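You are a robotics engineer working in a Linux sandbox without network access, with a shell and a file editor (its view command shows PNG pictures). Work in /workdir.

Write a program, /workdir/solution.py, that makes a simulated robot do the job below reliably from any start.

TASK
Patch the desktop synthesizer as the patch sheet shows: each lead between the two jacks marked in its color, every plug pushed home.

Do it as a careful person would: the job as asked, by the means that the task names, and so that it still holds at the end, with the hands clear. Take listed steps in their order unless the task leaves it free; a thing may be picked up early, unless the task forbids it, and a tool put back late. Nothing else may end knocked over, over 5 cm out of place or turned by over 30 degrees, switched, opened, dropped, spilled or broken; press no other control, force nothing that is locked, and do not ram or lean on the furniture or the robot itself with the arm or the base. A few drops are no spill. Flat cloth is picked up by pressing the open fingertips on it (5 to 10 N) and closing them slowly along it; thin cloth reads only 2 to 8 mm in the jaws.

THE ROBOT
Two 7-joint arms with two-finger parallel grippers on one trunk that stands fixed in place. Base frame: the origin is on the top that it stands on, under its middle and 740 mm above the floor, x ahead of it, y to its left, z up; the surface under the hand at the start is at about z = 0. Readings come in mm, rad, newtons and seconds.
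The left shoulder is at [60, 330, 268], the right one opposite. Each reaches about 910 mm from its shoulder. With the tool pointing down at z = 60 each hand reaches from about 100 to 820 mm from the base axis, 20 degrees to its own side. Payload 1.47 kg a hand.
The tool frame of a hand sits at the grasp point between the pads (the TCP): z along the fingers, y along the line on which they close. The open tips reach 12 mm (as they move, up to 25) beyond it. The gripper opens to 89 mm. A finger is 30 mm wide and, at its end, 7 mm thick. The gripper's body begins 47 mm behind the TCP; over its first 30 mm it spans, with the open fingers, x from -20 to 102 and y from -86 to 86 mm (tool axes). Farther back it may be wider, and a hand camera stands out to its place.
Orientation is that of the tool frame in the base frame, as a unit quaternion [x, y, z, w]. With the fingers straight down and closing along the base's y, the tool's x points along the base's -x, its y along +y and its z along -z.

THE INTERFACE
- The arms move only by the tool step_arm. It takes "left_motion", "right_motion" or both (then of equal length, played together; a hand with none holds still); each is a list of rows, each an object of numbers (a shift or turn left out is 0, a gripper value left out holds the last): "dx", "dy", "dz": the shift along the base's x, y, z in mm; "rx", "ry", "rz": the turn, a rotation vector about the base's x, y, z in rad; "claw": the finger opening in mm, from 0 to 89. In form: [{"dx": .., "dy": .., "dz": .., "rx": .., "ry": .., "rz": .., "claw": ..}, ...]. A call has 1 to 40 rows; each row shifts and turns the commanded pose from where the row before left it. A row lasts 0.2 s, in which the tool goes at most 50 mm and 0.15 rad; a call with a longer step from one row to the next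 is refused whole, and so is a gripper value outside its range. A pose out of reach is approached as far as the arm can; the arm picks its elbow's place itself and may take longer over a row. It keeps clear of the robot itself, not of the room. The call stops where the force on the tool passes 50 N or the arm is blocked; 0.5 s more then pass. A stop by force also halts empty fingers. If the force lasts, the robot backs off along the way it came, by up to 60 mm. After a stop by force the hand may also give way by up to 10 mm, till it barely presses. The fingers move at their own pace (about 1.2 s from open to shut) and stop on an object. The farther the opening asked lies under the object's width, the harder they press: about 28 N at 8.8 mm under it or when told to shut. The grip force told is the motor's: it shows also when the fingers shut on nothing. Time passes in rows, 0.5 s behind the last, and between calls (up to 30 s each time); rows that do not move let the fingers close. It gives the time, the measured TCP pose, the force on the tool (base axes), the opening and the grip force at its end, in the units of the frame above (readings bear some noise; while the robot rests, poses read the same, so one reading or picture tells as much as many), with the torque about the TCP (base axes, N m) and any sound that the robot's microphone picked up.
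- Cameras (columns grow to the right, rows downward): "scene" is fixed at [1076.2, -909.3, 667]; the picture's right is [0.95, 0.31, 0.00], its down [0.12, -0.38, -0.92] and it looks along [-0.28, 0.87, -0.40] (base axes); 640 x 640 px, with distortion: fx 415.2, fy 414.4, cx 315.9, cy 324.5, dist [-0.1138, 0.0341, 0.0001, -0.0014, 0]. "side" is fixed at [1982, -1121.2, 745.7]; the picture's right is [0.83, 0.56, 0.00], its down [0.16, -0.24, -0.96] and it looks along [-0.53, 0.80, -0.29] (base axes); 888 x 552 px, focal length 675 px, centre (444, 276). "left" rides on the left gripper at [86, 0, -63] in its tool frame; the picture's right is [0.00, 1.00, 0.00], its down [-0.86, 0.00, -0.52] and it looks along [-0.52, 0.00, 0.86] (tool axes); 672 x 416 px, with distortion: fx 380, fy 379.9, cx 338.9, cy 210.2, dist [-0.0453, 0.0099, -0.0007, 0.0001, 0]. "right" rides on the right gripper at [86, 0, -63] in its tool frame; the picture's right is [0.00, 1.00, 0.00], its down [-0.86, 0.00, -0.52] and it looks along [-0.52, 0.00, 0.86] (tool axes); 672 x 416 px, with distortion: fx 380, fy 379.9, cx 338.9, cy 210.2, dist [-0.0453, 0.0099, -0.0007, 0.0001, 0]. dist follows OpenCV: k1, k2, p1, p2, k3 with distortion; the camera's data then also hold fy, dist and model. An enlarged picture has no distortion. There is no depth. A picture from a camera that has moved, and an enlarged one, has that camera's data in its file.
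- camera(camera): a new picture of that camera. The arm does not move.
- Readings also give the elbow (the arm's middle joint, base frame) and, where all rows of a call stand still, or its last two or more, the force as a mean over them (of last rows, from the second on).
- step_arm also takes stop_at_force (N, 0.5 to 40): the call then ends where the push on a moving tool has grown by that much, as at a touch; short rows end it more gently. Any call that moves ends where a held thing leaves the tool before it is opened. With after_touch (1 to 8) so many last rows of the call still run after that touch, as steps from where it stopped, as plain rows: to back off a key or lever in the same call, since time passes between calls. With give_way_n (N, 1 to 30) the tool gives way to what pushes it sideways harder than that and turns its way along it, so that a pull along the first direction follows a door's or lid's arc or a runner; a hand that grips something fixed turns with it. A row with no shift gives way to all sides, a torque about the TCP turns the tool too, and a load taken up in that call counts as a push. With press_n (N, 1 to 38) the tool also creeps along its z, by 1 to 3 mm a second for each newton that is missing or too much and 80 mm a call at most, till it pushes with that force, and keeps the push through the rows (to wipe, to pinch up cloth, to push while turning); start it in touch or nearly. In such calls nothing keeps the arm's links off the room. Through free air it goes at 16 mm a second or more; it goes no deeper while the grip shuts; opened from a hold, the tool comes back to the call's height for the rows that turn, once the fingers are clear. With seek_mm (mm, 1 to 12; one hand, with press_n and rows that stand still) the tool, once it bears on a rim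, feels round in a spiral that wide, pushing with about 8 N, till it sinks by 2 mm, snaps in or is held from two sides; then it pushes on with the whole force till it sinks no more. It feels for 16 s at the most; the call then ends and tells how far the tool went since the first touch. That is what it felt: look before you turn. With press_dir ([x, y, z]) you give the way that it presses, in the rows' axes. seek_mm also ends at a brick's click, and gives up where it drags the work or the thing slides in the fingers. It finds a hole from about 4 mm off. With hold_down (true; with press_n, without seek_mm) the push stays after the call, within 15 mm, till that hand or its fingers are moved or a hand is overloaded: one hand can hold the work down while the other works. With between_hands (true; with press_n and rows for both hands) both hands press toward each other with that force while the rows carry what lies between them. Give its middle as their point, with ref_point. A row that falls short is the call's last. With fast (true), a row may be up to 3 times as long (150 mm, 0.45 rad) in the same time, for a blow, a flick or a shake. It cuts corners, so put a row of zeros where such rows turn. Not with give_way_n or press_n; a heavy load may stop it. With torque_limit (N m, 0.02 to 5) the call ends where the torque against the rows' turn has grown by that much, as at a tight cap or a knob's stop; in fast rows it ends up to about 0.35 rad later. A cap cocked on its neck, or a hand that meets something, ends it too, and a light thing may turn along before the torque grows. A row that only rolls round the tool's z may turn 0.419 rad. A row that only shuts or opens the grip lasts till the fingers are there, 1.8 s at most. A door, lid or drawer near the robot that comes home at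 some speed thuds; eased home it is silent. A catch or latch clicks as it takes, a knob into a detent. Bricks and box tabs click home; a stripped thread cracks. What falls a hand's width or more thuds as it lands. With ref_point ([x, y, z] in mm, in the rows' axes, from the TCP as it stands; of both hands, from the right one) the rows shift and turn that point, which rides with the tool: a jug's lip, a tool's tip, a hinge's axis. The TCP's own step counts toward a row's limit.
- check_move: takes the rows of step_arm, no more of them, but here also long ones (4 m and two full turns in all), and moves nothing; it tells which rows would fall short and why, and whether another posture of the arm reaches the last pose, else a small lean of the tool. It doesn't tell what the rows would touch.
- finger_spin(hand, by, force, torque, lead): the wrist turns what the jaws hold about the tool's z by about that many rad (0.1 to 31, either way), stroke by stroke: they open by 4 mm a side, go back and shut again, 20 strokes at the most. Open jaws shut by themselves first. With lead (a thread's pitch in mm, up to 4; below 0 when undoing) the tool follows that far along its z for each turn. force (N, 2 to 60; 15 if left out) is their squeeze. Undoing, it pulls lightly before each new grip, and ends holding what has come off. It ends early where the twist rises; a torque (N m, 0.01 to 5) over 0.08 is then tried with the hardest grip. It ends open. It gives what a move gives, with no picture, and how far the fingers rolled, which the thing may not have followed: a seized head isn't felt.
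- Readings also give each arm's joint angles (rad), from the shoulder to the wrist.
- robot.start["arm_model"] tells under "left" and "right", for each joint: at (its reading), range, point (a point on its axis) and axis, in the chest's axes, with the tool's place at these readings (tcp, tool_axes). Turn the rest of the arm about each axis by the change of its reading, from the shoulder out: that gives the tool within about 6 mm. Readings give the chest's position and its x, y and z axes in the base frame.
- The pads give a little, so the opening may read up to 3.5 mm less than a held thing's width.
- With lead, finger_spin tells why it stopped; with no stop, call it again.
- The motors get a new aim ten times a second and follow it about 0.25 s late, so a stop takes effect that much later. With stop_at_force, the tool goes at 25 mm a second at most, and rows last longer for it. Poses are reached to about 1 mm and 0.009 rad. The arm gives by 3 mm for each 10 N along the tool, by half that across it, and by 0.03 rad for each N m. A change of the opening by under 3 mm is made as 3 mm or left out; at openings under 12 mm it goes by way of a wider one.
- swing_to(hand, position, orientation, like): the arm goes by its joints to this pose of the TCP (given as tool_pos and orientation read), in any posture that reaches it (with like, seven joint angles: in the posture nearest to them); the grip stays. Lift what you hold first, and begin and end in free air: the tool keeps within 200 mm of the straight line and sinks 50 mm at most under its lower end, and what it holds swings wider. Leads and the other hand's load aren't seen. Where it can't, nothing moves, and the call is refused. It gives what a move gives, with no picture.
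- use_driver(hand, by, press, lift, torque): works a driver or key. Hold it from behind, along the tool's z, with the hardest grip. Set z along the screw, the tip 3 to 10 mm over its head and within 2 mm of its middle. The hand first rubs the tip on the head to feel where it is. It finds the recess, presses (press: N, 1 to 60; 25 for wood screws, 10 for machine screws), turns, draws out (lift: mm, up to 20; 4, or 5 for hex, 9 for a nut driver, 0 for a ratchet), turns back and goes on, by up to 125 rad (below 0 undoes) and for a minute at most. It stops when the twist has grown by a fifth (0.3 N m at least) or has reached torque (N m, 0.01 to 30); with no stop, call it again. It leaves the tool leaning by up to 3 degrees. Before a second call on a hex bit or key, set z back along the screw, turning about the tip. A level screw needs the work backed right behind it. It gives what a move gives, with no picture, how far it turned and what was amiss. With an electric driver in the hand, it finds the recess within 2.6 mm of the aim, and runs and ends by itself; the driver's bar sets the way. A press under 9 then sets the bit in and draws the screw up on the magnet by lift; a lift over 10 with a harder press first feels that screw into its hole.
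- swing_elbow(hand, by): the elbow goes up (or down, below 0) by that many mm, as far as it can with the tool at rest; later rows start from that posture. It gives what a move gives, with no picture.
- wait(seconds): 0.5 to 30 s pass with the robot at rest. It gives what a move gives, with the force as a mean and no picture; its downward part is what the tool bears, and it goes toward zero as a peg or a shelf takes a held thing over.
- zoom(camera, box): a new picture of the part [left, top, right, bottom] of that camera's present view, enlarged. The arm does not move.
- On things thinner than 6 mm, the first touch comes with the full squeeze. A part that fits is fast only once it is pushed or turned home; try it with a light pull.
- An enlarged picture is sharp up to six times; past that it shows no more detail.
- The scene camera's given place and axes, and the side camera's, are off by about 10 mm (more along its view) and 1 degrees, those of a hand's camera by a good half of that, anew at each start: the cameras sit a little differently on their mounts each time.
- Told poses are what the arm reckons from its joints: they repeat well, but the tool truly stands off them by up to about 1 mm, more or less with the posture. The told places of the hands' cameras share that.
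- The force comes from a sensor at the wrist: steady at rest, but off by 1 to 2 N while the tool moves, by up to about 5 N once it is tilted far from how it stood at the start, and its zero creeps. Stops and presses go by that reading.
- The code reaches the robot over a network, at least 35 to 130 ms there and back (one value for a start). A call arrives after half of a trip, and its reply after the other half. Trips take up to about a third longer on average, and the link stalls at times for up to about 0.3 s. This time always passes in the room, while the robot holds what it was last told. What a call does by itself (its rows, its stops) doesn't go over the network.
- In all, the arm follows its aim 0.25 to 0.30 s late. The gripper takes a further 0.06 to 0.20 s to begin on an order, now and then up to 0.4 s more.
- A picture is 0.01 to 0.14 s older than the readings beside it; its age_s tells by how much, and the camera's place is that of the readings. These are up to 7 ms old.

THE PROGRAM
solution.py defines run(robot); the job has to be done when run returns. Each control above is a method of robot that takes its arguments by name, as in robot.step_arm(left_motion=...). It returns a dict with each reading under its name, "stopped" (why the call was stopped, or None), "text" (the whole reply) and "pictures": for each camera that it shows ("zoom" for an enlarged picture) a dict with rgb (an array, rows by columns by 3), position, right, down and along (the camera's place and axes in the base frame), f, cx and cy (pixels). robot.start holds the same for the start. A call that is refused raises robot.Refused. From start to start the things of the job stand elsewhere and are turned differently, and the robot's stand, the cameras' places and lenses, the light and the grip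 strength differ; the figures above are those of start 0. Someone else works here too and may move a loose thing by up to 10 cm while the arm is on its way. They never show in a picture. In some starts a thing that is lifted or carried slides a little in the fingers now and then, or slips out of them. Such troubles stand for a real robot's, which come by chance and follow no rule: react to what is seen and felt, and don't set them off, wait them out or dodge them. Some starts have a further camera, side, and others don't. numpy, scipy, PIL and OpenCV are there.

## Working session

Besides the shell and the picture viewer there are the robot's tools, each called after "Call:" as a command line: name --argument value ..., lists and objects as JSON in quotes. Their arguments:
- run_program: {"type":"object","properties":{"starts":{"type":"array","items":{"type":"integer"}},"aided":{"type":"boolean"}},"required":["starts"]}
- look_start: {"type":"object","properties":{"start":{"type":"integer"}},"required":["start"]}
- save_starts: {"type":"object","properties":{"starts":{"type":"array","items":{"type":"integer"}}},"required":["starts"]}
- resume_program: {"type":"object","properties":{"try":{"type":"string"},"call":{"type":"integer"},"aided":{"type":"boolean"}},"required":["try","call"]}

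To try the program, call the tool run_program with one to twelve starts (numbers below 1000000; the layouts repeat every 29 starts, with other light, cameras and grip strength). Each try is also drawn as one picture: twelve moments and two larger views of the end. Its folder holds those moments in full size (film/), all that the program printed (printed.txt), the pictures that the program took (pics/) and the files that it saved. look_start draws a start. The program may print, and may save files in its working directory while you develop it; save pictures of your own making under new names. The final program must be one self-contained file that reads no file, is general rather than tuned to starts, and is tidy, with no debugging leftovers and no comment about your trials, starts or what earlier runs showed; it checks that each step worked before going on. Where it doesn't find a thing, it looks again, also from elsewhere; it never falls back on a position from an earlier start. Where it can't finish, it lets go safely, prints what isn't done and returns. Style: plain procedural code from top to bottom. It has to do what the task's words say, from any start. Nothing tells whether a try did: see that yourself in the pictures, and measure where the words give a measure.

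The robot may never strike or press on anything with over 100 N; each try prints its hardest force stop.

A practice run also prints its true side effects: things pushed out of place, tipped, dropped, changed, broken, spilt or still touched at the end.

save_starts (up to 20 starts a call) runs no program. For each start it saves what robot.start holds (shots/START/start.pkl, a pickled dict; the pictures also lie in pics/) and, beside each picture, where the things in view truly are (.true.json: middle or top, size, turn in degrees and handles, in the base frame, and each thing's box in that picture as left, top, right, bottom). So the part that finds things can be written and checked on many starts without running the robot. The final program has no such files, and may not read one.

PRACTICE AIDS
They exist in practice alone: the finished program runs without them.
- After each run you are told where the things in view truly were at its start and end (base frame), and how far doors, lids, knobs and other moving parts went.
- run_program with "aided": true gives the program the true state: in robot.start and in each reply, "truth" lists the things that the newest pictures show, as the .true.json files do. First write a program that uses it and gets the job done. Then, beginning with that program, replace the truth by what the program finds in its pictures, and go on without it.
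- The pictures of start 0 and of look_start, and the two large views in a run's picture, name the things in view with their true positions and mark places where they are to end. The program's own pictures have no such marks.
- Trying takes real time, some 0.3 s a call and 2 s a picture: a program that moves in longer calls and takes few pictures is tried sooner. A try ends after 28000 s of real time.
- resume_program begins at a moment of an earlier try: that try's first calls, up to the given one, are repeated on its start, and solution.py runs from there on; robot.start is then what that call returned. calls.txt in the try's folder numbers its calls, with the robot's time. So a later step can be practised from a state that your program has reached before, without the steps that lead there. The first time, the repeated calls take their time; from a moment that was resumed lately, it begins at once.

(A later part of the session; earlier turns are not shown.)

```bash
cd /workdir && cat src/e_synth.py src/f_sheet.py src/g_survey.py src/h_plug.py
```

```text
# ---------------------------------------------------------------- finding the synthesizer

def panel_pattern(pitch):
    """The panel as seen from above, rows from its front to its back."""
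    points = grid(np.zeros(3), heading(0), heading(np.pi / 2), SYNTH_HALF[0] + 6, SYNTH_HALF[1] + 6, pitch)
    u, v = points[..., 0], points[..., 1]
    pattern = MODULE_RGB[np.clip((u + 216) // 54, 0, 7).astype(int)]
    pattern[(np.abs(u) > 216) | (np.abs(v) > 72)] = (40, 28, 22)
    pattern[(np.abs(u) > SYNTH_HALF[0]) | (np.abs(v) > SYNTH_HALF[1] + 1)] = (185, 140, 90)
    return pattern.astype(np.float32)


def synth_guesses(views, centre, reach, yaws):
    """Places where the pictures look like the panel, the best first."""
    pitch, found = 4.0, []
    pattern = panel_pattern(pitch)
    blurred = [cv2.GaussianBlur(view.rgb, (0, 0), 1.0) for view in views]
    for yaw in yaws:
        points = grid(np.r_[centre[:2], PANEL_HEIGHT], heading(yaw), heading(yaw + np.pi / 2),
                      reach + SYNTH_HALF[0], reach + SYNTH_HALF[1], pitch)
        score = sum(np.maximum(0, cv2.matchTemplate(sample(view, points, image).astype(np.float32), pattern,
                                                    cv2.TM_CCOEFF_NORMED)) ** 2
                    for view, image in zip(views, blurred))
        row, column = np.unravel_index(score.argmax(), score.shape)
        found.append((score.max(), frame(points[row + len(pattern) // 2, column + pattern.shape[1] // 2], yaw)))
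    guesses = []
    for _, guess in sorted(found, key=lambda item: -item[0]):
        if all(abs(wrap(guess.yaw - g.yaw)) > 0.2 for g in guesses):
            guesses.append(guess)
    return guesses[:4]


def jack_pattern(jack, pitch, blur):
    """A jack from above: hole, nut and a printed ring that stands out from its module."""
    radius = np.linalg.norm(grid(np.zeros(3), heading(0), heading(np.pi / 2), 7.5, 7.5, pitch), axis=-1)
    light = MODULE_RGB[JACK_SLOTS[jack][0]].mean() > 128
    pattern = np.select([radius < 2, radius < 4.3, radius < 6.2], [0, 0.5, 0 if light else 1], 0.8 if light else 0.1)
    return cv2.GaussianBlur(pattern.astype(np.float32), (0, 0), blur / pitch)


def peak_of(score):
    """Row and column of the highest value, to a fraction of a cell; None at the border."""
    row, column = np.unravel_index(score.argmax(), score.shape)
    if not (0 < row < score.shape[0] - 1 and 0 < column < score.shape[1] - 1):
        return None
    lines = score[row - 1:row + 2, column], score[row, column - 1:column + 2]
    return np.array([row, column]) + [0.5 * (a - c) / (a - 2 * b + c - 1e-9) for a, b, c in lines]


def spot_jacks(view, synth, reach):
    """The pixel of each free jack that shows within reach of where it is expected."""
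    grey = cv2.cvtColor(view.rgb, cv2.COLOR_RGB2GRAY).astype(np.float32)
    places, spots, pitch = to_base(synth, JACKS), {}, 0.4
    for jack in set(np.flatnonzero(in_picture(view, places, 8))) - set(S.seated):
        pixel_size = np.linalg.norm(places[jack] - view.told[0]) / view.f
        points = grid(places[jack], synth.axes[:, 0], synth.axes[:, 1], reach + 7.5, reach + 7.5, pitch)
        score = cv2.matchTemplate(sample(view, points, grey), jack_pattern(jack, pitch, 0.3 + 0.6 * pixel_size),
                                  cv2.TM_CCOEFF_NORMED)
        peak = peak_of(score)
        if peak is not None and score.max() > (0.68 if pixel_size > 0.25 else 0.58):
            offset = (peak[::-1] - (len(score) - 1) / 2) * pitch
            spots[jack] = project(view, places[jack] + synth.axes[:, :2] @ offset)
    return spots


def spot_errors(view, spots, synth, mount=None):
    """How far each spotted jack lies from its expected pixel, in mm at the jack."""
    places = to_base(synth, JACKS[list(spots)])
    size = np.linalg.norm(places - view.told[0], axis=1, keepdims=True) / view.f
    return (project(view, places, mount) - list(spots.values())) * size


def nudged(synth, change):
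    return frame(synth.origin + [change[0], change[1], 0], synth.yaw + change[2] / 200)


def fit_synth(view, guess, reaches=(20, 6)):
    """The synthesizer's place that fits the jacks in the picture, and the jacks that agree with it."""
    synth, spots = guess, {}
    for reach in reaches:
        spots = spot_jacks(view, synth, reach)
        if len(spots) < 3:
            return guess, {}
        fit = least_squares(lambda x: spot_errors(view, spots, nudged(synth, x)).ravel(), np.zeros(3), loss="soft_l1")
        synth = nudged(synth, fit.x)
    errors = np.linalg.norm(spot_errors(view, spots, synth), axis=1)
    return synth, {jack: spots[jack] for jack, error in zip(spots, errors) if error < 2.5}


def find_synth(views, centre=(330, 0), reach=300, yaws=np.radians(np.arange(0, 360, 4))):
    """The synthesizer's place and the jacks seen on it, from the picture that shows it best."""
    fits = [fit_synth(view, guess) for guess in synth_guesses(views, centre, reach, yaws) for view in views]
    return max(fits, key=lambda fit: len(fit[1]))


def calibrate(views):
    """Fit the cameras' mounts and the synthesizer's place to the jacks; each picture's own place is a little unsure."""
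    seen = [(view, spots) for view in views for spots in [fit_synth(view, S.synth)[1]] if spots]
    if min(sum(view.hand == hand for view, _ in seen) for hand in HANDS) < 3:
        return False

    def mounts(x):
        return dict(zip(HANDS, x[3:15].reshape(2, 6) * MOUNT_SPREAD))

    def misfit(x):
        synth, mount, own = nudged(S.synth, x), mounts(x), x[15:].reshape(-1, 6) * POSE_SPREAD
        errors = [spot_errors(*pair, synth, mount[pair[0].hand] + shift).ravel() for pair, shift in zip(seen, own)]
        return np.r_[np.arcsinh(np.concatenate(errors) / 0.2), x[3:]]

    fit = least_squares(misfit, np.zeros(15 + 6 * len(seen)))
    S.synth, S.mount = nudged(S.synth, fit.x), mounts(fit.x)
    note("calibrated", len(seen), S.synth.origin, *[np.r_[x[:3], 1000 * x[3:]] for x in S.mount.values()], "own", fit.x[15:].std())
    return np.median(np.abs(fit.fun)) < 1.5

# ---------------------------------------------------------------- reading the sheet

def sheet_slope(sheet):
    return sheet.axes @ [0, np.cos(SHEET_LEAN), np.sin(SHEET_LEAN)]


def on_sheet(sheet, across, up):
    return sheet.origin + np.multiply.outer(across, sheet.axes[:, 0]) + np.multiply.outer(up, sheet_slope(sheet))


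def sheet_pattern(pitch):
    """The sheet's face without its dots and words: paper, the drawn modules and the legend's swatches."""
    points = grid(np.array([0, 155.0, 0]), heading(0), heading(np.pi / 2), 205, 145, pitch)
    across, up = points[..., 0], points[..., 1]
    u, v = across / DRAWING_SCALE, (up - DRAWING_MIDDLE) / DRAWING_SCALE
    pattern = MODULE_RGB[np.clip((u + 216) // 54, 0, 7).astype(int)]
    pattern[(np.abs(u) > 216) | (np.abs(v) > 74)] = MODULE_RGB[0]
    pattern[(np.abs(np.abs(across + 76) - 103) < 22) & (np.abs(up - 71) < 59)] *= 0.55
    return cv2.GaussianBlur(pattern.astype(np.float32), (0, 0), 0.7)


def match_sheet(views, guess, yaws, backs, reach, pitch):
    """The best place for the sheet among the yaws and backward shifts, up to reach sideways, and its score."""
    pattern, best = sheet_pattern(pitch), (0.0, guess)
    for yaw in yaws:
        for back in backs:
            sheet = frame(to_base(guess, [0, back, 0]), guess.yaw + yaw)
            points = grid(on_sheet(sheet, 0.0, 155.0), sheet.axes[:, 0], sheet_slope(sheet), 205 + reach, 145, pitch)
            score = np.mean([np.maximum(0, cv2.matchTemplate(sample(view, points).astype(np.float32), pattern,
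                                                             cv2.TM_CCOEFF_NORMED)[0]) ** 2 for view in views], 0)
            if score.max() > best[0]:
                aside = (score.argmax() - (len(score) - 1) / 2) * pitch
                best = score.max(), frame(to_base(sheet, [aside, 0, 0]), sheet.yaw)
    return np.sqrt(best[0]), best[1]


def fit_sheet(views, guess):
    for yaw_step, back_step, pitch in ((0.04, 7, 3.0), (0.012, 2, 1.5)):
        steps = np.arange(-3, 4)
        score, guess = match_sheet(views, guess, steps * yaw_step, steps * back_step, 4 * back_step + 4, pitch)
    return score, guess


def find_sheet(views):
    """The sheet stands somewhere behind the synthesizer and faces about the same way."""
    behind = frame(S.synth.origin * [1, 1, 0], S.synth.yaw)
    _, guess = match_sheet(views, behind, np.arange(-7, 8) * 0.08, np.arange(70, 380, 14), 240, 6.0)
    return fit_sheet(views, guess)


def mean_colour(view, sheet, across, up, radius):
    return np.median(sample(view, grid(on_sheet(sheet, across, up), sheet.axes[:, 0], sheet_slope(sheet),
                                       radius, radius, 0.8)).reshape(-1, 3), 0)


def read_sheet(view, sheet):
    """The pair of jacks for each colour, or None where the dots are not all plain to see."""
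    across, up = JACKS[:, 0] * DRAWING_SCALE, DRAWING_MIDDLE + JACKS[:, 1] * DRAWING_SCALE
    if not in_picture(view, on_sheet(sheet, across, up), 6).all():
        return None
    shades = np.array([*COLOURS.values(), UNMARKED])
    patch = {}
    for jack in range(len(JACKS)):
        paper = np.max([mean_colour(view, sheet, across[jack], height, 2) for height in (136.5, 283.0)], 0)
        seen = mean_colour(view, sheet, across[jack], up[jack], 2.4) / np.maximum(paper, 1)
        gain = np.clip(shades @ seen / (shades ** 2).sum(1), 0.65, 1.4)
        misfit = np.linalg.norm(seen - gain[:, None] * shades, axis=1)
        if misfit.min() > 0.3:
            return None
        if misfit.argmin() < len(COLOURS):
            patch.setdefault(list(COLOURS)[misfit.argmin()], []).append(jack)
    return patch if patch and all(len(jacks) == 2 for jacks in patch.values()) else None


# ---------------------------------------------------------------- getting to know the table

def survey():
    """Find the synthesizer and the sheet from high above; gives the pictures that showed them."""
    for hand in HANDS:
        position, axes = pose_now(hand)
        if position[2] < 330:
            glide(hand, [(np.r_[position[:2], 335], axes)])
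    for x, y, height in ((320, 200, 650), (260, 150, 700), (400, 260, 620)):
        for hand in sorted(HANDS, key=lambda h: abs(pose_now(h)[0][1])):
            travel_to_pose(hand, viewpoint(np.array([x, y if hand == "left" else -y, 0]), 0, 0, height))
        views = [look(hand) for hand in HANDS]
        synth, spots = find_synth(views)
        if len(spots) < 8:
            continue
        S.synth = synth
        score, sheet = find_sheet(views)
        if score > 0.4:
            S.sheet, S.free_height = sheet, ARCH_HEIGHT
            return views
    raise Setback("the synthesizer and its sheet were not found")


def look_from(hand, target, yaw, slant, distance):
    """A list with the picture from that viewpoint, empty where the hand cannot get there."""
    return [look(hand)] if travel_to_pose(hand, viewpoint(target, yaw, slant, distance)) else []


def look_round(target, twist=0.0):
    """Pictures of a place from three sides, by the hand that has it at a good distance; the fingers hide what lies beyond."""
    for hand in sorted(HANDS, key=lambda h: abs(np.linalg.norm(target - foot_of(h)) - 400)):
        park(other_hand(hand))
        yaws = yaw_of(target - foot_of(hand)) + twist + np.array([-0.9, 0, 0.9])
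        views = [view for yaw in yaws for view in look_from(hand, target - 30 * heading(yaw), yaw, 0.32, 465)]
        if len(views) > 1:
            return views
    return []


def look_nearer(hand):
    """A list with the picture from much nearer along the line of sight, empty where the hand cannot get there."""
    here = station_now(hand)
    sight = pose_now(hand)[1] @ [-np.sin(CAMERA_TILT), 0, np.cos(CAMERA_TILT)]
    near = here._replace(place=here.place + sight * (PANEL_HEIGHT + 65 - here.place[2]) / sight[2])
    if not can_follow(hand, way_through(hand, [here, near])):
        return []
    go_along(hand, [near], 40)
    view = look(hand)
    go_along(hand, [here], 40)
    return [view]


def panel_views(hand, twist, near=False):
    u = np.clip(to_frame(S.synth, [400, foot_of(hand)[1] / 3, 0])[0], -100, 100)
    target = to_base(S.synth, [u, -24, 0])
    views = []
    for yaw, slant, distance in ((-1.4, 0.5, 380), (-0.5, 0.6, 400), (0.4, 0.25, 360), (1.4, 0.5, 380)):
        seen = look_from(hand, target, yaw_of(target - foot_of(hand)) + yaw + twist, slant, distance)
        views += seen + (look_nearer(hand) if seen and near and slant > 0.4 else [])
    return views


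def calibrate_hands():
    """Let each hand look at the panel from several sides, till its camera is known well; gives the pictures."""
    for twist in (0.0, 0.3, -0.3):
        views = []
        for hand in HANDS:
            park(other_hand(hand))
            set_grip(hand, OPENING)
            views += panel_views(hand, twist, near=True)
        if calibrate(views):
            return views
        survey()
    raise Setback("the jacks could not be measured")


def read_patch():
    """Read the sheet until two pictures agree."""
    readings = []
    for hand in HANDS[::-1]:
        park(other_hand(hand))
        for aside, slant in ((0.15, 0.65), (-0.15, 0.55), (0.45, 0.7), (-0.45, 0.7)):
            for view in look_from(hand, on_sheet(S.sheet, 0.0, 255.0), S.sheet.yaw - np.pi / 2 + aside, slant, 420):
                score, sheet = fit_sheet([view], S.sheet)
                if score < 0.45:
                    score, sheet = find_sheet([view])
                if score < 0.45:
                    continue
                S.sheet, patch = sheet, read_sheet(view, sheet)
                if patch and patch in readings:
                    return patch
                readings.append(patch)
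    raise Setback("the sheet could not be read")

# ---------------------------------------------------------------- finding plugs

def learn_colours(hand, views):
    """A table for this camera: how likely each colour of pixel shows each lead, judged by the panel's white."""
    points = to_base(S.synth, [[54 * module - 189 + u, v, 0] for module in (0, 3)
                               for u in range(-20, 21, 5) for v in range(-66, 30, 6)])
    seen = np.concatenate([sample(view, points[None])[0][in_picture(view, points, 3)]
                           for view in views if view.hand == hand]).astype(float)
    cast = seen[seen.max(1) < 250].sum(0)
    white = np.percentile(seen[:, 1], 62) * cast / cast[1]
    kinds = [(shade, 0.28, (0, 0.08, 0.18)) for shade in COLOURS.values()]
    kinds += [(shade, 0.25, (0, 0.05)) for shade in BACKGROUNDS]
    levels = np.arange(4, 256, 8, dtype=np.float32)
    pixels = np.stack(np.meshgrid(levels, levels, levels, indexing="ij"), -1).reshape(-1, 3)
    odds = []
    for shade, dimmest, glosses in kinds:
        shown = np.array([np.minimum(white * gain * (np.array(shade) + gloss), 255)
                          for gain in np.geomspace(dimmest, 1.4, 16) for gloss in glosses], np.float32)
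        spread = 5 + 0.035 * np.linalg.norm(shown, axis=1)
        odds.append((np.exp(-0.5 * (pair_distances(pixels, shown) / spread) ** 2) / spread ** 3).mean(1))
    total, S.colour_table[hand] = sum(odds) + 2e-7, {}
    for odd, (name, shade) in zip(odds, COLOURS.items()):
        strength = (pixels / white).min(1) if name == "white" else np.ptp(pixels / white, axis=1) / np.ptp(shade)
        S.colour_table[hand][name] = (strength * odd / total).astype(np.float32).reshape(32, 32, 32)


def likeness(view, colour, size):
    """How much each pixel shows the lead, from 0 to 1, with size pixels to the mm; the sheet is left out."""
    rgb = cv2.GaussianBlur(view.rgb, (0, 0), 0.6) >> 3
    image = S.colour_table[view.hand][colour][rgb[..., 0], rgb[..., 1], rgb[..., 2]]
    nearby = cv2.dilate(cv2.GaussianBlur(image, (0, 0), 1.5 * size), np.ones((int(24 * size) | 1,) * 2, np.uint8))
    image = np.clip(image / np.maximum(0.65 * nearby, 0.2) - 0.25, 0, 1)
    face = on_sheet(S.sheet, *np.mgrid[-SHEET_HALF_WIDTH:SHEET_HALF_WIDTH:22j, 0:300:16j])
    face = project(view, face[in_picture(view, face, -300)])
    if len(face):
        cv2.fillConvexPoly(image, cv2.convexHull(face.astype(np.int32)), 0)
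    knobs = to_base(S.synth, [[u, v, z] for u in range(-212, 213, 53) for v in (30, 54) for z in (0, 15)])
    if colour == "white" and in_picture(view, knobs, -300).any():
        cv2.fillConvexPoly(image, cv2.convexHull(project(view, knobs[in_picture(view, knobs, -300)]).astype(np.int32)), 0)
    return cv2.GaussianBlur(image, (0, 0), 0.5 * size)


def plug_template(gap):
    """Spots just inside and outside a plug's outline, as rows (from the tip, sideways, bulge of a rim, weight)."""
    sides = [(s, k * w, 0, 0, k) for s, w in ((17, 5.6), (20, 5.6), (24, 5.6), (28, 5.6), (32, 5.6), (35, 5.5))
             for k in (-1, 1)]
    front = [(13.8, w, -np.sqrt(27 - w * w), -1, 0) for w in (-3.8, -3, 3, 3.8)]
    back = [(s, k * w, 1.5, 0, k) for s, w in ((40.5, 4.7), (46, 2.9), (49.5, 2.6)) for k in (-1, 1)]
    return np.array([(s + way * gap * ds, w + way * gap * dw, bulge, -way * weight / len(spots))
                     for weight, spots in ((0.5, sides), (0.2, front), (0.3, back))
                     for s, w, bulge, ds, dw in spots for way in (-1, 1)])


def height_of(points):
    """Distance from points to the table or the synthesizer's case; below 0 inside them."""
    return np.minimum(points[..., 2], box_distance(to_frame(S.synth, points), (*-SYNTH_HALF, -99), (*SYNTH_HALF, 0)))


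def plug_scores(views, images, points, axes, gap=1.4, third=0.0):
    """How well the two best pictures, and with that share a third, show a plug at each point with each axis; at most 1."""
    from_tip, sideways, bulge, weights = plug_template(gap).T
    scores = []
    for view, image in zip(views, images):
        sight = unit(points - view.told[0])
        across = np.cross(axes, sight)
        slant = np.abs((axes * sight).sum(1)) / np.maximum(np.linalg.norm(across, axis=1), 0.3)
        along = POINT_TO_TIP - from_tip - slant[:, None] * bulge
        spots = points[:, None] + along[..., None] * axes[:, None] + sideways[:, None] * unit(across)[:, None]
        scores.append(sample(view, spots, image) @ weights * in_picture(view, points, 4))
    sunk = np.max([radius - height_of(points + along * axes) for along, radius in ((POINT_TO_TIP, 1), (0, 5), (-POINT_TO_CABLE, 2))], 0)
    shares = np.array([1, 1, third])[:len(views)]
    match = shares @ np.sort(scores, axis=0)[::-1][:len(shares)] / shares.sum()
    return match - 0.0004 * np.abs(points[:, 2] - 10) - 0.025 * np.maximum(sunk - 3, 0)


def blob_pixels(image, size):
    """Where the colour lies about as thick as a plug's barrel."""
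    thick = cv2.GaussianBlur(image, (0, 0), 3.5 * size) - 0.8 * cv2.GaussianBlur(image, (0, 0), 12 * size)
    window = np.ones((int(16 * size) | 1,) * 2, np.uint8)
    rows, columns = np.nonzero((thick == cv2.dilate(thick, window)) & (thick > 0.25))
    order = np.argsort(-thick[rows, columns])
    return np.c_[columns, rows][order]


def rough_plugs(views, images, points):
    """How well a plug fits somewhere along a row of points, and its best point and axis, facing either way."""
    axes = np.array([np.cos(dip) * heading(yaw) - np.sin(dip) * UP for dip in (0.1, 0.6, 1.1)
                     for yaw in np.radians(np.arange(0, 360, 12))])
    points, axes = np.repeat(points, len(axes), 0), np.tile(axes, (len(points), 1))
    scores = plug_scores(views, images, points, axes, 2.4)
    best = [np.where(way * axes @ axes[scores.argmax()] > 0, scores, -1).argmax() for way in (1, -1)]
    return scores.max(), [(points[k], axes[k]) for k in best]


def refine_plug(views, images, point, axis):
    """The plug that fits best: draw places and axes at random, each time round the best of those before."""
    random, mean, spread = np.random.default_rng(0), np.r_[point, 14 * axis], np.diag([9.0, 9, 25, 9, 9, 25])
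    for gap in np.geomspace(2.2, 0.7, 12):
        tried = random.multivariate_normal(mean, spread, 240)
        tried[:, 3:] = 14 * unit(tried[:, 3:])
        good = tried[np.argsort(-plug_scores(views, images, tried[:, :3], tried[:, 3:] / 14, gap, 0.3))[:24]]
        mean, spread = good.mean(0), 0.35 * spread + (good - mean).T @ (good - mean) / len(good)
    point, axis = np.r_[mean[:2], max(mean[2], LEAST_HEIGHT)], unit(mean[3:])
    return SimpleNamespace(point=point, axis=axis, beyond=0, score=plug_scores(views, images, mean[None, :3], axis[None])[0])


def free_room(points):
    """Distance from points to the nearest thing that stands on the table, the arms' feet too."""
    feet = np.array([foot_of(hand)[:2] for hand in HANDS])
    return np.minimum(room_at(points), pair_distances(points[:, :2], feet).min(1) - FOOT_RADIUS)


def plausible(plug):
    """A plug lies on something.  Parts of the panel and the robot can look like one, so more is asked close to them."""
    room, beside = free_room(plug.point * [[1, 1, 1], [1, 1, 0]])
    return room > 1 and height_of(plug.point) < 45 and plug.score > (0.55 if beside > 10 else 0.69)


def find_plugs(colour, views, centre, reach):
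    """The loose plugs of that colour within reach of the centre, the plainest first."""
    sizes = [view.f / (1.1 * view.told[0][2]) for view in views]
    images = [likeness(view, colour, size) for view, size in zip(views, sizes)]
    found = []
    for view, image, size in zip(views, images, sizes):
        rows = []
        for pixel in blob_pixels(image, size)[:60]:
            camera, sight = ray(view, pixel)
            points = camera + np.outer((np.arange(125, 4, -7) - camera[2]) / min(sight[2], -0.1), sight)
            points = points[np.minimum.accumulate(free_room(points) > 2) & (np.linalg.norm((points - centre)[:, :2], axis=1) < reach)]
            if len(points):
                rows.append((sight, *rough_plugs(views, images, points)))
        for sight, score, starts in sorted(rows, key=lambda row: -row[1])[:12]:
            known = [np.linalg.norm(np.cross(plug.point - camera, sight)) for plug in found if plausible(plug)]
            if score > 0.15 and min(known, default=99) > 9:
                found.append(max((refine_plug(views, images, *start) for start in starts), key=lambda plug: plug.score))
    plugs, taken = [], [to_base(S.synth, JACKS[jack] + 13 * UP) for jack in S.seated]
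    for plug in sorted(filter(plausible, found), key=lambda plug: -plug.score):
        if all(np.linalg.norm(plug.point - point) > 14 for point in taken):
            plugs.append(plug)
            taken.append(plug.point)
    return plugs


def plugs_shown(views, synth):
    """For each seated plug, how plainly its colour shows over its jack in the best of the pictures."""
    shown = dict.fromkeys(S.seated, 0.0)
    for view in views:
        for colour in set(S.seated.values()):
            image = likeness(view, colour, view.f / 380)
            for jack in set(S.seated) & set(S.patch[colour]):
                barrel = to_base(synth, JACKS[jack] + np.outer([4, 9, 14, 19], UP))
                seen = sample(view, barrel[None], image)[0] * in_picture(view, barrel)
                shown[jack] = max(shown[jack], (seen.min() + seen.mean()) / 2)
    return shown


def trace_cable(colour, views, start, way):
    """Follow the cable from one of its ends, keeping the likeliest ways; gives points along it and how well each shows."""
    images = []
    for view in views:
        size = view.f / view.told[0][2]
        image = likeness(view, colour, size)
        thin = image - cv2.morphologyEx(image, cv2.MORPH_OPEN, np.ones((int(14 * size) | 1,) * 2, np.uint8))
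        images.append(np.minimum(cv2.GaussianBlur(thin, (0, 0), 1.2 * size), 0.4) / 0.4)
    random, ways = np.random.default_rng(0), way[None]
    paths, shown, scores = start[None, None], np.zeros((1, 1)), np.zeros(1)
    for _ in range(int(CABLE_LENGTH / TRACE_STEP)):
        old = np.repeat(np.arange(len(ways)), 12000 // len(ways))
        new = unit(ways[old] + random.normal(0, 0.2, (len(old), 3)))
        points = paths[old, -1] + TRACE_STEP * new
        seen = np.mean([sample(view, points[None], image)[0] * in_picture(view, points) for view, image in zip(views, images)], 0)
        fresh = np.linalg.norm(paths[old, :-2] - points[:, None], axis=2).min(1, initial=99) > 10
        total = scores[old] + fresh * seen ** 2 - 1.2 * ((new - ways[old]) ** 2).sum(1) - 9 * (height_of(points) < 0)
        order = np.argsort(-total)
        kept = order[np.sort(np.unique(np.round(np.c_[points / 3, 3 * new])[order], axis=0, return_index=True)[1])[:800]]
        paths, shown = np.concatenate([paths[old[kept]], points[kept, None]], 1), np.c_[shown[old[kept]], seen[kept]]
        ways, scores = new[kept], total[kept]
    return paths[0], shown[0]


def cable_holds(colour, views, start, way, loose_ends):
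    """Places to take the cable, followed from one end; loose_ends tells whether that end and the other are loose.
    A hold is like a level plug that points along the cable to a loose plug, which lies so much beyond it."""
    points, shown = trace_cable(colour, views, start, way)
    holds = []
    for k in range(2, len(points) - 2):
        along = unit(points[k + 2] - points[k - 2])
        lengths = np.where(loose_ends, [k * TRACE_STEP, CABLE_LENGTH - k * TRACE_STEP], np.inf) + POINT_TO_CABLE
        if min(shown[k - 2:k + 3].min(), shown[:k + 3].mean()) > 0.5 and abs(along[2]) < 0.7 and lengths.min() < 170:
            holds.append(SimpleNamespace(point=points[k] - UP * min(height_of(points[k]) - LEAST_HEIGHT, 8),
                                         axis=heading(yaw_of(along if lengths.argmin() else -along)), beyond=lengths.min()))
    return holds


# ---------------------------------------------------------------- the plug in the fingers

def held_axis(tilt):
    return np.stack([np.sin(tilt), np.zeros_like(tilt, float), np.cos(tilt)], -1)


def held_picture(hand, around=()):
    position, axes = pose_now(hand)
    corners = np.array([[x, y, z] for x, z in ((-2, 60), (8, 22)) for y in (-14, 14)])
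    return look_closer(hand, np.array([*(corners @ axes.T + position), *around]))


def pin_outline(camera, tilt):
    """Spots on the outline of the pin and the barrel's rim, from the ball of the tip: (spots, outward ways, weights)."""
    axis, side = held_axis(tilt), heading(np.pi / 2)
    sight = unit(PINCH + PINCH_TO_TIP * axis - camera)
    ahead, near = unit(axis - (axis @ sight) * sight), held_axis(tilt + np.pi / 2)
    ways = [np.cos(angle) * ahead + np.sin(angle) * side for angle in np.linspace(-1.05, 1.05, 7)]
    spots = [(PIN_RADIUS * way, way, 0.25 / 7) for way in ways]
    spots += [(k * PIN_RADIUS * side - back * axis, k * side, 0.4 / 16) for back in range(1, 9) for k in (-1, 1)]
    face, bulge = (PIN_RADIUS - PIN_LENGTH) * axis, np.sign(near @ ahead) * near
    spots += [(face + k * w * side + np.sqrt(25 - w * w) * bulge, ahead, 0.35 / 8) for w in (2.4, 3, 3.6, 4.2) for k in (-1, 1)]
    return [np.array(part) for part in zip(*spots)]


def find_tip(views, level, expected_tilt):
    """Where the ball of the held plug's tip is in the tool; in the last picture it stands at that level."""
    position, axes = views[-1].tool
    camera = (camera_pose(views[-1])[0] - position) @ axes
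    roots = [np.sqrt(cv2.GaussianBlur(view.rgb.astype(np.float32), (0, 0), view.f / 1000) + 4) for view in views]
    ahead, sideways = (part.reshape(-1, 1) for part in np.meshgrid(np.arange(-9, 33, 0.2), np.arange(-2, 2.1, 0.2)))
    arms = (ahead * np.cross(UP, axes[:, 1]) + sideways * axes[:, 1] + (level - (position + axes @ PINCH)[2]) * UP) @ axes
    fits = [(0, None)]
    for tilt in np.radians(np.arange(4, 90, 4)):
        near = arms[np.abs(np.arctan2(arms[:, 0], arms[:, 2]) - tilt) < 0.09]
        if len(near):
            spots, ways, weights = pin_outline(camera, tilt)
            contrast = 1
            for view, image in zip(views, roots):
                inner, outer = (sample(view, (PINCH + near[:, None] + spots + gap * ways) @ view.tool[1].T + view.tool[0], image)
                                for gap in (-0.25, 0.25))
                contrast = contrast * (np.linalg.norm(outer - inner, axis=2) + 0.15)
            scores = (contrast ** (0.5 / len(views)) @ weights - 0.5 * (tilt - expected_tilt) ** 2
                      - 0.003 * (np.linalg.norm(near, axis=1) - PINCH_TO_TIP) ** 2)
            fits.append((scores.max(), PINCH + near[scores.argmax()]))
    score, ball = max(fits, key=lambda fit: fit[0])
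    note("pin", score, ball)
    if score < 0.6:
        raise Setback("no plug shows in the fingers")
    return ball
```

```bash
cd /workdir && cat src/i_plan.py
```

```text
# ---------------------------------------------------------------- planning a plug's way
#
# A plug is picked up lying, and so sits aslant in the fingers.  Its tip is set into the jack's mouth and the hand
# goes on over the jack, which stands the plug up.

def station_pose(station):
    axes = tool_axes(*station[1:])
    return station.place - axes @ FINGERTIPS, axes


def holding(point, place, axes):
    """The station that has this point of the tool at that place."""
    yaw, roll, pitch = Rotation.from_matrix(axes * [1, -1, -1]).as_euler("ZXY")
    return Station(place + axes @ (FINGERTIPS - point), yaw, -pitch, roll)


def station_now(hand):
    return holding(np.zeros(3), *pose_now(hand))


def raised(station, height):
    return station._replace(place=np.r_[station.place[:2], height])


def lifted(station, by):
    return raised(station, station.place[2] + by)


def foot_of(hand):
    return S.arms[hand].points[0] * [1, 1, 0]


def wrist_turn(hand, station):
    return wrap(station.yaw - yaw_of(station.place - foot_of(hand)))


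def way_through(hand, stations):
    """Stations in short steps; the way goes round the arms' feet and keeps the wrist off its stop."""
    feet, way = [foot_of(other_hand(hand)), foot_of(hand)], []
    for a, b in zip(stations, stations[1:]):
        first, last = (np.r_[wrist_turn(hand, s), s.lean, s.roll, np.linalg.norm((s.place - feet)[:, :2], axis=1).clip(0, 260)]
                       for s in (a, b))
        steps = int(np.ceil(max(np.linalg.norm(b.place - a.place) / 40, *np.abs(last - first)[:3] / [0.25, 0.15, 0.15], 1)))
        for share in np.arange(1, steps + 1) / steps:
            place, (wrist, lean, roll, *radii) = a.place + (b.place - a.place) * share, first + (last - first) * share
            for foot, radius in zip(feet, radii):
                out = (place - foot) * [1, 1, 0]
                place = place + unit(out) * max(0, radius - np.linalg.norm(out))
            way.append(Station(place, yaw_of(place - foot_of(hand)) + wrist, lean, roll))
    return way


def strain_at(hand, stations, count=12):
    """The least awkwardness with which the arm takes each station; infinite where it cannot."""
    arm = S.arms[hand]
    positions, axes = (np.repeat(part, count, 0) for part in zip(*map(station_pose, stations)))
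    q, good = solve_joints(arm, first_guesses(arm, positions, count), (positions, axes), 22)
    strain = np.full(len(q), np.inf)
    for rows in np.array_split(np.flatnonzero(good & (limit_margin(arm, q) > LIMIT_MARGIN)), len(q) // 400 + 1):
        if len(rows):
            strain[rows] = np.where(clearance(arm, q[rows], PARKED) > 0, awkwardness(arm, q[rows]), np.inf)
    return strain.reshape(-1, count).min(1)


def follow(hand, tracks, stations):
    """Let the arm follow stations from each (first posture, present posture, worst awkwardness) that can."""
    first, q, worst = tracks
    arm = S.arms[hand]
    for station in stations:
        if len(q):
            q, reached = solve_joints(arm, q, station_pose(station), 5)
            good = reached & (limit_margin(arm, q) > LIMIT_MARGIN) & (clearance(arm, q, PARKED) > 0)
            first, q, worst = first[good], q[good], np.maximum(worst, awkwardness(arm, q))[good]
    return first, q, worst


def present_track(hand):
    q = joints(hand)[None]
    return q, q, np.zeros(1)


def first_tracks(hand, pick, standing):
    """Postures over the plug, unlike each other, followed down to it; or only the present one."""
    over = raised(pick, HOVER_HEIGHT)
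    if standing:
        return follow(hand, present_track(hand), way_through(hand, [station_now(hand), over, pick]))
    starts = []
    for q in postures(S.arms[hand], station_pose(over), PARKED, ARCH_HEIGHT, 72) if gripper_fits(pick) else []:
        if all(np.abs(q - other).max() > 0.25 for other in starts):
            starts.append(q)
    starts = np.array(starts[:14]).reshape(-1, 7)
    return follow(hand, (starts, starts, np.zeros(len(starts))), way_through(hand, [over, pick]))


def gripper_spheres(station):
    position, axes = station_pose(station)
    spheres = np.array(FINGER_SPHERES + GRIPPER_SPHERES, float)
    return spheres[:, :3] @ axes.T + position, spheres[:, 3]


def gripper_fits(station, floor=0.0):
    centres, radii = gripper_spheres(station)
    return (np.minimum(room_at(centres), centres[:, 2] - floor) > radii).all()


def dip_of(plug):
    return np.arcsin(-plug.axis[2])


def seating_grips(plug, rolls):
    """The pads take only a short piece of the barrel, with their rear corner, so that it can turn."""
    place, dip = plug.point - (PINCH_TO_TIP - POINT_TO_TIP) * plug.axis, dip_of(plug)
    leans = {max(-0.1, np.pi / 2 - tilt - dip): cost for tilt, cost in GRIP_TILTS[::-1]}
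    misses = sum(np.linalg.norm(point - plug.point) < 15 for point in S.missed)
    grips = [SimpleNamespace(plug=plug, tilt=np.pi / 2 - dip - lean, cost=cost + 1.5 * abs(roll) + 2 * misses,
                             pick=holding(PINCH, place, turn(roll * plug.axis) @ tool_axes(yaw_of(plug.axis), lean)))
             for lean, cost in leans.items() if lean < 0.75 for roll in rolls]
    floor = plug.point[2] - BARREL_RADIUS - 15 * np.sin(max(dip, 0))
    return [grip for grip in grips if gripper_fits(grip.pick, floor - 0.5)]


def moving_grips(plug, rolls):
    """Grips that serve only to lay the plug elsewhere."""
    grips, arches = [], arch_points()
    for flip, lean, roll in product((0, np.pi), (0, 0.4, -0.4), rolls):
        pick = holding(np.array([-22 * lean, 0, 19 + 6 * abs(lean) + 3 * abs(roll)]), plug.point,
                       turn(roll * plug.axis) @ tool_axes(yaw_of(plug.axis) + flip, lean))
        cost = abs(lean) + 1.5 * abs(roll) + plug.beyond / 60 + brushing(pick, arches)
        grips.append(SimpleNamespace(plug=plug, tilt=np.pi / 2 - flip, cost=cost, pick=pick))
    return [grip for grip in grips if gripper_fits(grip.pick)]


def mishaps(hand, station):
    """The cost of trying again, there, what has gone wrong before."""
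    return sum(cost * (np.linalg.norm(old.place - station.place) / 30 + np.abs(wrap(old.yaw - station.yaw)) / spread
                       + (abs(old.lean - station.lean) + abs(old.roll - station.roll)) / 0.2 < 1)
               for failed, old, cost, spread in S.mishaps if failed == hand)


def takings(grips, standing):
    """The grips that a hand can reach, each with that hand and its tracks."""
    found = [SimpleNamespace(plug=grip.plug, tilt=grip.tilt, pick=grip.pick, cost=grip.cost + mishaps(hand, grip.pick),
                             hand=hand, tracks=first_tracks(hand, grip.pick, standing))
             for hand in ([standing] if standing else HANDS) for grip in grips]
    return [taking for taking in found if len(taking.tracks[0])]


def jack_station(jack, yaw, back, height):
    """The pinch so far before the jack and so high over it."""
    place = to_base(S.synth, JACKS[jack] + UP * height) - back * heading(yaw)
    return holding(PINCH, place, tool_axes(yaw, -UPRIGHT_TILT))


def jack_mark(jack, yaw):
    return Station(to_base(S.synth, JACKS[jack]), yaw)


def seating_stations(jack, yaw):
    """Looking at the jack, with the tip in its mouth, and with the plug at home."""
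    return [jack_station(jack, yaw, back, height) for back, height in ((19, 40), (21, 22), (0, PINCH_TO_TIP - PIN_LENGTH))]


def loose_count(colour):
    return sum(jack not in S.seated for jack in S.patch[colour])


def seated_jack(colour):
    return next((jack for jack in S.patch[colour] if jack in S.seated), None)


def arch_points():
    """Points along the cables that rise from the seated plugs."""
    points, angle = [np.array([[9999.0, 0, 0]])], np.linspace(0, np.pi, 13)[:, None]
    for colour in set(S.seated.values()):
        ends = JACKS[[jack for jack in S.seated if S.seated[jack] == colour]]
        height = 0.45 * np.sqrt(max(CABLE_LENGTH ** 2 - (np.ptp(ends, axis=0) ** 2).sum(), 0)) if len(ends) == 2 else 30
        points.append(ends[0] + (ends[-1] - ends[0]) * (1 - np.cos(angle)) / 2 + UP * (35 + height * np.sin(angle)))
    return to_base(S.synth, np.concatenate(points))


def brushing(station, arches):
    """How much the gripper would push into the cables; the camera, which can hook them, counts most."""
    centres, radii = gripper_spheres(station)
    depth = radii + 15 - pair_distances(centres, arches).min(1)
    return np.maximum(depth, 0) @ [4 if sphere[0] > 50 else 1 for sphere in FINGER_SPHERES + GRIPPER_SPHERES] / 150


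def hidden(station, jack, arches):
    """How near the seated plugs and their cables come to the camera's line of sight to the jack."""
    position, axes = station_pose(station)
    sight = np.linspace(position + axes @ CAMERA_IN_TOOL, to_base(S.synth, JACKS[jack]), 20)
    things = np.concatenate([arches] + [to_base(S.synth, JACKS[[j]] + [[0, 0, 8], [0, 0, 22]]) for j in S.seated])
    return max(0, 18 - pair_distances(sight, things).min()) / 6


def hand_yaw(hand, station):
    """The station's yaw, counted on through the turn of the wrist."""
    return yaw_of(station.place - foot_of(hand)) + wrist_turn(hand, station)


def windings(hand, pick, last, anchor, leaving=np.pi):
    """The cable leaves the fingers at an angle from the camera's side: how far it has to go round them to its other end,
    after the straight way and after the way round the other side of that end."""
    before, after = yaw_of(anchor - pick.place), yaw_of(anchor - last.place)
    sweep = wrap(after - before)
    angle = wrap(pick.yaw + leaving - before) + hand_yaw(hand, last) - hand_yaw(hand, pick) - sweep
    return np.abs(angle), np.abs(angle + 2 * np.pi * np.sign(sweep)) + 0.5


def cable_cost(hand, pick, last, other_end, hanging):
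    """A far plug that is not seated comes to lie as planned only if that is about behind the hand."""
    if hanging:
        angle = wrap(last.yaw + np.pi - yaw_of(other_end - last.place))
        return np.interp(np.abs(angle), (0, 0.7, 1.25, 1.9, np.pi), (0, 0.1, 1, 5, 9))
    return (np.interp(np.minimum(*windings(hand, pick, last, other_end)), (0, 1.9, 2.6, 3.3, 6.5), (0, 0.25, 1, 3.5, 7))
            + 0.1 * np.abs(hand_yaw(hand, last) - hand_yaw(hand, pick)))


def remembered(key, work):
    """Work a thing out only once for each state of the panel."""
    key = key, frozenset(S.seated), tuple(np.round(S.synth.origin / 15))
    if key not in S.memory:
        S.memory[key] = work()
    return S.memory[key]


def jack_costs(hand, jack):
    """For each yaw at the jack: what the other cables have against it, and the arm's strain."""
    def work():
        stations, arches = [seating_stations(jack, yaw) for yaw in S.synth.yaw + JACK_YAWS], arch_points()
        cost = [brushing(home, arches) + hidden(first, jack, arches) if abs(wrist_turn(hand, home)) < 3.05 else np.inf
                for first, _, home in stations]
        strain = strain_at(hand, [station for three in stations for station in three[::2]])
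        return np.array(cost), strain.reshape(-1, 2).max(1)

    return remembered((hand, "jack", jack), work)


def seating_costs(colour, hand, pick):
    """For each jack and each lie of the far plug: (jack, far plug, cost of each yaw till the lead is patched, strain)."""
    anchor = seated_jack(colour)
    for jack in set(S.patch[colour]) - {anchor}:
        last = jack_mark(jack, S.synth.yaw + JACK_YAWS)
        cost, strain = jack_costs(hand, jack)
        ends = loose_ends(colour, jack) if anchor is None else [(0, lying_plug(to_base(S.synth, JACKS[anchor]), 0))]
        for further, far in ends if strain.min() < np.inf else []:
            cable = cable_cost(hand, pick, last, far.point, anchor is None)
            yield jack, far, cost + further + cable + mishaps(hand, last), strain


def feet_distance(points):
    return pair_distances(np.atleast_2d(points)[:, :2], np.array([foot_of(hand)[:2] for hand in HANDS])).min()


def table_margin(place):
    """How far the place lies within that part of the table on which things were seen."""
    return cv2.pointPolygonTest(S.table, place[:2], True)


def board_margin(place):
    """How far the place lies within a board; below 0 beside the boards."""
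    return max([cv2.pointPolygonTest(board, place[:2], True) for board in S.boards], default=-99)


def resting_at(place, yaw, dip=LOOSE_END_DIP):
    """A plug as it would lie at that place of the table."""
    return lying_plug(place + UP * BOARD_HEIGHT * (board_margin(place) > 0), yaw, dip)


def crowding(points, colour):
    """Grows as the points near the other leads that lie about."""
    others = [np.linspace(p[0].point, p[-1].point, 20) for c, p in S.lying.items() if c != colour and p]
    nearest = min([pair_distances(np.atleast_2d(points), line).min() for line in others], default=70)
    return max(0, 70 - nearest) / 30


def lying_plug(place, yaw, dip=LOOSE_END_DIP):
    return SimpleNamespace(point=place, axis=np.cos(dip) * heading(yaw) - np.sin(dip) * UP, beyond=0, score=0)


def touchdown_of(plug):
    """Where a hanging plug's tip is set down, so that it is drawn a little before it lies like this."""
    return plug.point + (POINT_TO_TIP + 8) * heading(yaw_of(plug.axis)) - 9 * UP


def table_cost(plug):
    """What speaks against the plug's lying there on the table."""
    both = np.array([plug.point, touchdown_of(plug)])
    room, margin = (room_at(both) + [0, 12]).min(), table_margin(both[1])
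    if room < 30 or margin < 0 or feet_distance(both) < 105:
        return np.inf
    return (max(0, 35 - margin) + max(0, 65 - room) + max(0, 35 - abs(board_margin(plug.point)))) / 30


def panel_cost(plug, colour):
    """And on the panel, where it is hard to see on a module of its own colour."""
    u = to_frame(S.synth, plug.point)[0]
    shades = MODULE_RGB[np.clip((u + [196, 216, 236]) // 54, 0, 7).astype(int)]
    alike = np.mean(unit(shades) @ unit(np.array(COLOURS[colour])) > 0.97)
    return 0.8 + 0.8 * alike + 3 * (colour == "white") if abs(u) < 175 else np.inf


def resting_places(jack, colour):
    """Where the loose plug may lie, on the table or the panel, while the other sits in the jack: (cost, plug)."""
    hole, arches, places = to_base(S.synth, JACKS[jack]), arch_points(), []
    others = arches[np.linalg.norm((arches - hole)[:, :2], axis=1) > 5, :2]
    spots = [JACKS[jack] + LOOSE_END_REACH * heading(angle) for angle in np.radians(np.arange(0, 360, 10))]
    spots = [spot - PANEL_HEIGHT * UP for spot in spots if spot[1] < SYNTH_HALF[1]]
    spots += [np.array([JACKS[jack, 0] + way * LOOSE_END_REACH, -30, 0]) for way in (-1, 1)]
    for spot in spots:
        place = to_base(S.synth, spot + 9 * UP)
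        plug = resting_at(place, yaw_of(place - hole))
        cost = panel_cost(plug, colour) if spot[2] == 0 else table_cost(plug)
        gaps = pair_distances(np.linspace(hole, place, 8)[2:, :2], others).min(1, initial=999)
        if cost < np.inf and gaps[-1] > 70:
            places.append((cost + crowding(place, colour) + max(0, 35 - gaps.min()) / 20, plug))
    return places


def scattered_cost(colour, plug):
    """About what it would cost to go on from the plug, however it comes to lie round about there."""
    yaw, costs = yaw_of(plug.axis), []
    for shift, twist in (((0, 0), 0), ((5, 20), 0.3), ((-15, -20), -0.3)):
        grips = seating_grips(lying_plug(plug.point + turn(UP * yaw)[:, :2] @ shift, yaw + twist, dip_of(plug)), ROLLS[:3])
        hopes = [grip.cost + (cost + np.maximum(strain, later)).min() for hand in (HANDS if grips else [])
                 for grip, strain in zip(grips, strain_at(hand, [grip.pick for grip in grips], 8)) if strain < np.inf
                 for _, _, cost, later in seating_costs(colour, hand, grip.pick)]
        costs.append(min(hopes + [HOPELESS * loose_count(colour)]))
    return np.mean(costs)


def outlook(colour, plug):
    """The same, but no less than a plan for the plug as it lies truly costs."""
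    rough, worst = scattered_cost(colour, plug), 1.5 * HOPELESS * loose_count(colour)
    plan = best_seating(colour, [plug], None, 30) if rough < HOPELESS * loose_count(colour) else None
    return max(rough, plan.cost) if plan else worst


def loose_ends(colour, jack):
    """How the far plug could lie while the other sits in the jack: (cost till it is seated too, plug)."""
    def work():
        places = resting_places(jack, colour)
        seated, S.seated = S.seated, {**S.seated, jack: colour}
        ends = [(cost + outlook(colour, plug), plug) for cost, plug in places]
        S.seated = seated
        return ends

    return remembered(("ends", jack), work)


def carry_height(first, last, arches):
    near = pair_distances(arches[:, :2], np.linspace(first, last, 12)[:, :2]).min(1) < 35
    return np.clip(arches[near, 2].max(initial=0) + 35, 135, 225)


def tethered_leg(hand, pick, last, anchor, arches):
    """From the pick to the last station, over the cables between, on that side of the seated end that winds least."""
    height, detour = carry_height(pick.place, last.place, arches), []
    if np.argmin(windings(hand, pick, last, anchor)):
        first, sweep = yaw_of(pick.place - anchor), wrap(yaw_of(last.place - anchor) - yaw_of(pick.place - anchor))
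        for share in (1 / 3, 2 / 3):
            place = anchor + 55 * heading(first + share * (sweep - 2 * np.pi * np.sign(sweep)))
            yaw = (1 - share) * hand_yaw(hand, pick) + share * hand_yaw(hand, last)
            detour.append(raised(Station(place, yaw), max(height, 175)))
    nearer = pick._replace(place=pick.place + (anchor - pick.place) * (height - 110) / 450)
    return [pick, lifted(pick, 30), raised(nearer, max(height, pick.place[2] + 55)), *detour, raised(last, height), last]


def hanging_legs(pick, last, touchdown, arches, hanging_height):
    """From the pick to over the far plug's place, and from there, laying the lead down, to the last station."""
    first = touchdown + HANGS_BEHIND * heading(last.yaw)
    height, level = carry_height(first, first + 0.75 * (last.place - first), arches), first[2] + HANGS_BELOW
    over = raised(Station(first, last.yaw), level + 30)
    drawn = raised(Station(first + 0.35 * (last.place - first), last.yaw), max(level - 35, height))
    return [[pick, lifted(pick, 30), raised(Station(pick.place - 60 * heading(pick.yaw), pick.yaw), hanging_height),
             raised(over, max(hanging_height, level + 30)), over],
            [over, raised(over, level), drawn, raised(last, height), last]]


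def hanging_clear(way, arches):
    """Whether a lead that hangs from the fingers passes everything on the level part of the way."""
    top = max(s.place[2] for s in way)
    points = np.array([s.place - HANGS_BEHIND * heading(s.yaw) - UP * drop for s in way if s.place[2] > top - 1
                       for drop in (60, 130, 200, 255)])
    return min(room_at(points).min() - 25, feet_distance(points) - 90, pair_distances(points, arches).min() - 45) > 0


def seating_legs(taking, last, far, hanging, arches):
    """The legs of the way to the jack; a hanging lead is carried at the least height at which it passes everything."""
    if not hanging:
        return [way_through(taking.hand, tethered_leg(taking.hand, taking.pick, last, far.point, arches))]
    for height in (345, 400, 470, 540):
        legs = [way_through(taking.hand, leg) for leg in hanging_legs(taking.pick, last, touchdown_of(far), arches, height)]
        if hanging_clear(legs[0], arches):
            return legs
    return None


def strains_cable(colour, taking, leg):
    """Whether the leg takes the plug farther from the lead's seated end than the cable allows."""
    if seated_jack(colour) is None:
        return False
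    top = to_base(S.synth, JACKS[seated_jack(colour)] + 35 * UP)
    reach = np.linalg.norm([station.place - top for station in [taking.pick, *leg]], axis=1)
    return reach.max() > max(reach[0] + 8, CABLE_LENGTH - taking.plug.beyond)


def tried_out(colour, taking, legs, after, cost, **more):
    """The plan, if the cable allows its legs and the arm can follow them and the stations after them; or None."""
    if legs is None or strains_cable(colour, taking, legs[0]):
        return None
    first, _, worst = follow(taking.hand, taking.tracks, sum(legs, []) + way_through(taking.hand, after))
    if len(first) == 0:
        return None
    return SimpleNamespace(taking=taking, legs=legs, after=after, cost=cost + worst.min(), posture=first[worst.argmin()], **more)


def cheapest(*plans):
    return min(filter(None, plans), key=lambda plan: plan.cost, default=None)


def seating_choices(colour, options):
    """Every way to seat a plug, as (hoped cost, cost without strain, taking, jack, the far plug, yaw)."""
    choices = []
    for taking in options:
        switch = 0.3 * (np.abs(joints(other_hand(taking.hand)) - PARKED).max() > 0.35)
        for jack, far, cost, strain in seating_costs(colour, taking.hand, taking.pick):
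            cost = cost + switch + taking.cost
            hope = cost + np.maximum(strain, taking.tracks[2].min())
            choices += [(hope[k], cost[k], taking, jack, far, S.synth.yaw + JACK_YAWS[k]) for k in np.flatnonzero(hope < np.inf)]
    return sorted(choices, key=lambda choice: choice[0])


def plan_seating(colour, options, patience):
    """The best plan found to seat a plug after one of these takings, or None."""
    arches, hanging, best, tried = arch_points(), seated_jack(colour) is None, None, []
    for hope, cost, taking, jack, far, yaw in seating_choices(colour, options):
        if len(tried) > patience or best and (hope > best.cost - 0.1 or len(tried) > 40):
            break
        if tried.count((id(taking), jack, yaw)) < 3:
            tried.append((id(taking), jack, yaw))
            seating = seating_stations(jack, yaw)
            legs = seating_legs(taking, seating[0], far, hanging, arches)
            best = cheapest(best, tried_out(colour, taking, legs, seating + [raised(seating[-1], HOVER_HEIGHT)], cost,
                                            jack=jack, yaw=yaw, mark=jack_mark(jack, yaw), laid=[far] * hanging))
    return best


def best_seating(colour, plugs, standing, patience):
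    """Rolled grips are tried only where the straight ones give no easy plan."""
    best = None
    for rolls in (ROLLS[:1], ROLLS[1:3], ROLLS[3:]):
        if best is None or best.cost > 1.5 + 4 * abs(rolls[0]):
            grips = [grip for plug in plugs for grip in seating_grips(plug, rolls)]
            best = cheapest(best, plan_seating(colour, takings(grips, standing), patience))
    return best


def laying_places(colour, held):
    """Where to lay the held plug for a better pick: (cost till the lead is patched, plug).  A free lead trails after it."""
    if seated_jack(colour) is not None:
        return loose_ends(colour, seated_jack(colour))
    length, places = CABLE_LENGTH + 2 * POINT_TO_CABLE, []
    others = [plug.point for plug in S.lying[colour] if np.linalg.norm(plug.point - held.point - held.beyond * held.axis) > 100]
    far = np.r_[(others + [held.point - (length - held.beyond) * heading(yaw_of(held.axis))])[0][:2], 8]
    for angle, drawn in product(np.radians(np.arange(-180, 180, 10)), (0, 60, 120)):
        yaw = yaw_of(held.point - far) + angle
        plug = resting_at(far + (length + drawn) * heading(yaw), yaw, 0)
        line = np.linspace(far, plug.point, 12)[2:]
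        if room_at(line + CLUTTER_HEIGHT * UP).min() > 5:
            over_panel = room_at(line).min() < 5
            places.append((table_cost(plug) + 0.3 * crowding(line, colour) + abs(angle) + 4 * over_panel, plug))
    places = [place for place in sorted(places, key=lambda place: place[0])[:15] if place[0] < np.inf]
    places.sort(key=lambda place: place[0] + scattered_cost(colour, place[1]))
    return [(cost + outlook(colour, plug), plug) for cost, plug in places[:5]]


def laying_station(taking, laid):
    """The hand's place when it lets go, for the plug to lie like this."""
    old, new = (tool_axes(yaw_of(plug.axis), -dip_of(plug)) for plug in (taking.plug, laid))
    position, axes = station_pose(taking.pick)
    place = laid.point + 7 * UP - taking.plug.beyond * (laid.axis - 0.2 * UP)
    return holding((taking.plug.point - position) @ axes, place, new @ old.T @ axes)


def laying_legs(colour, taking, down):
    """The way to over that place; a plug that hangs from the held cable is lifted as far as the cable allows."""
    pick = taking.pick
    level = max(pick.place[2] + 45, down.place[2] + 25, carry_height(pick.place, down.place, arch_points()) - 25)
    for height in np.unique(level + taking.plug.beyond * np.array([-0.2, 0, 0.35, 0.7]))[::-1]:
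        leg = way_through(taking.hand, [pick, raised(pick, height), raised(down, height), lifted(down, 25)])
        if not strains_cable(colour, taking, leg):
            return [leg]
    return None


def plan_laying(colour, options):
    """The best plan found to lay a plug down, after one of these takings, where it can be picked up well; or None."""
    best, before = None, S.laid_at[colour] + [plug.point for plug in S.lying[colour]]
    choices = [(cost + taking.cost + 2 * sum(np.linalg.norm(laid.point - old) < 45 for old in before), taking, laid)
               for held in {id(taking.plug): taking.plug for taking in options}.values()
               for cost, laid in laying_places(colour, held) for taking in options if taking.plug is held]
    for cost, taking, laid in sorted(choices, key=lambda choice: choice[0] + choice[1].tracks[2].min())[:400]:
        if best and cost + taking.tracks[2].min() > best.cost - 0.1:
            break
        down, other_end = laying_station(taking, laid), laid.point - LOOSE_END_REACH * heading(yaw_of(laid.axis))
        winding = windings(taking.hand, taking.pick, down, other_end, yaw_of(-taking.plug.axis) - taking.pick.yaw)[0]
        if winding < np.pi and gripper_fits(down):
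            after = [lifted(down, 25), down, raised(down, HOVER_HEIGHT)]
            best = cheapest(best, tried_out(colour, taking, laying_legs(colour, taking, down), after,
                                            cost + mishaps(taking.hand, down), jack=None, mark=down, laid=[laid]))
    return best


def best_laying(colour, plugs, standing):
    """Rolled grips are tried only where the straight ones give no plan."""
    for rolls in (ROLLS[:1], ROLLS[1:]):
        plan = plan_laying(colour, takings([grip for plug in plugs for grip in moving_grips(plug, rolls)], standing))
        if plan:
            return plan
    return None


def choose_plan(colour, plugs, standing=None):
    """Seat a plug if that is easy enough, else lay it down better; the more often it was moved, the less picky."""
    seating = best_seating(colour, plugs, standing, 250)
    if seating and seating.cost < 6 + 2 * len(S.laid_at[colour]):
        return seating
    laying = best_laying(colour, plugs, standing)
    return laying if seating is None or laying and laying.cost < seating.cost - 1 else seating
```

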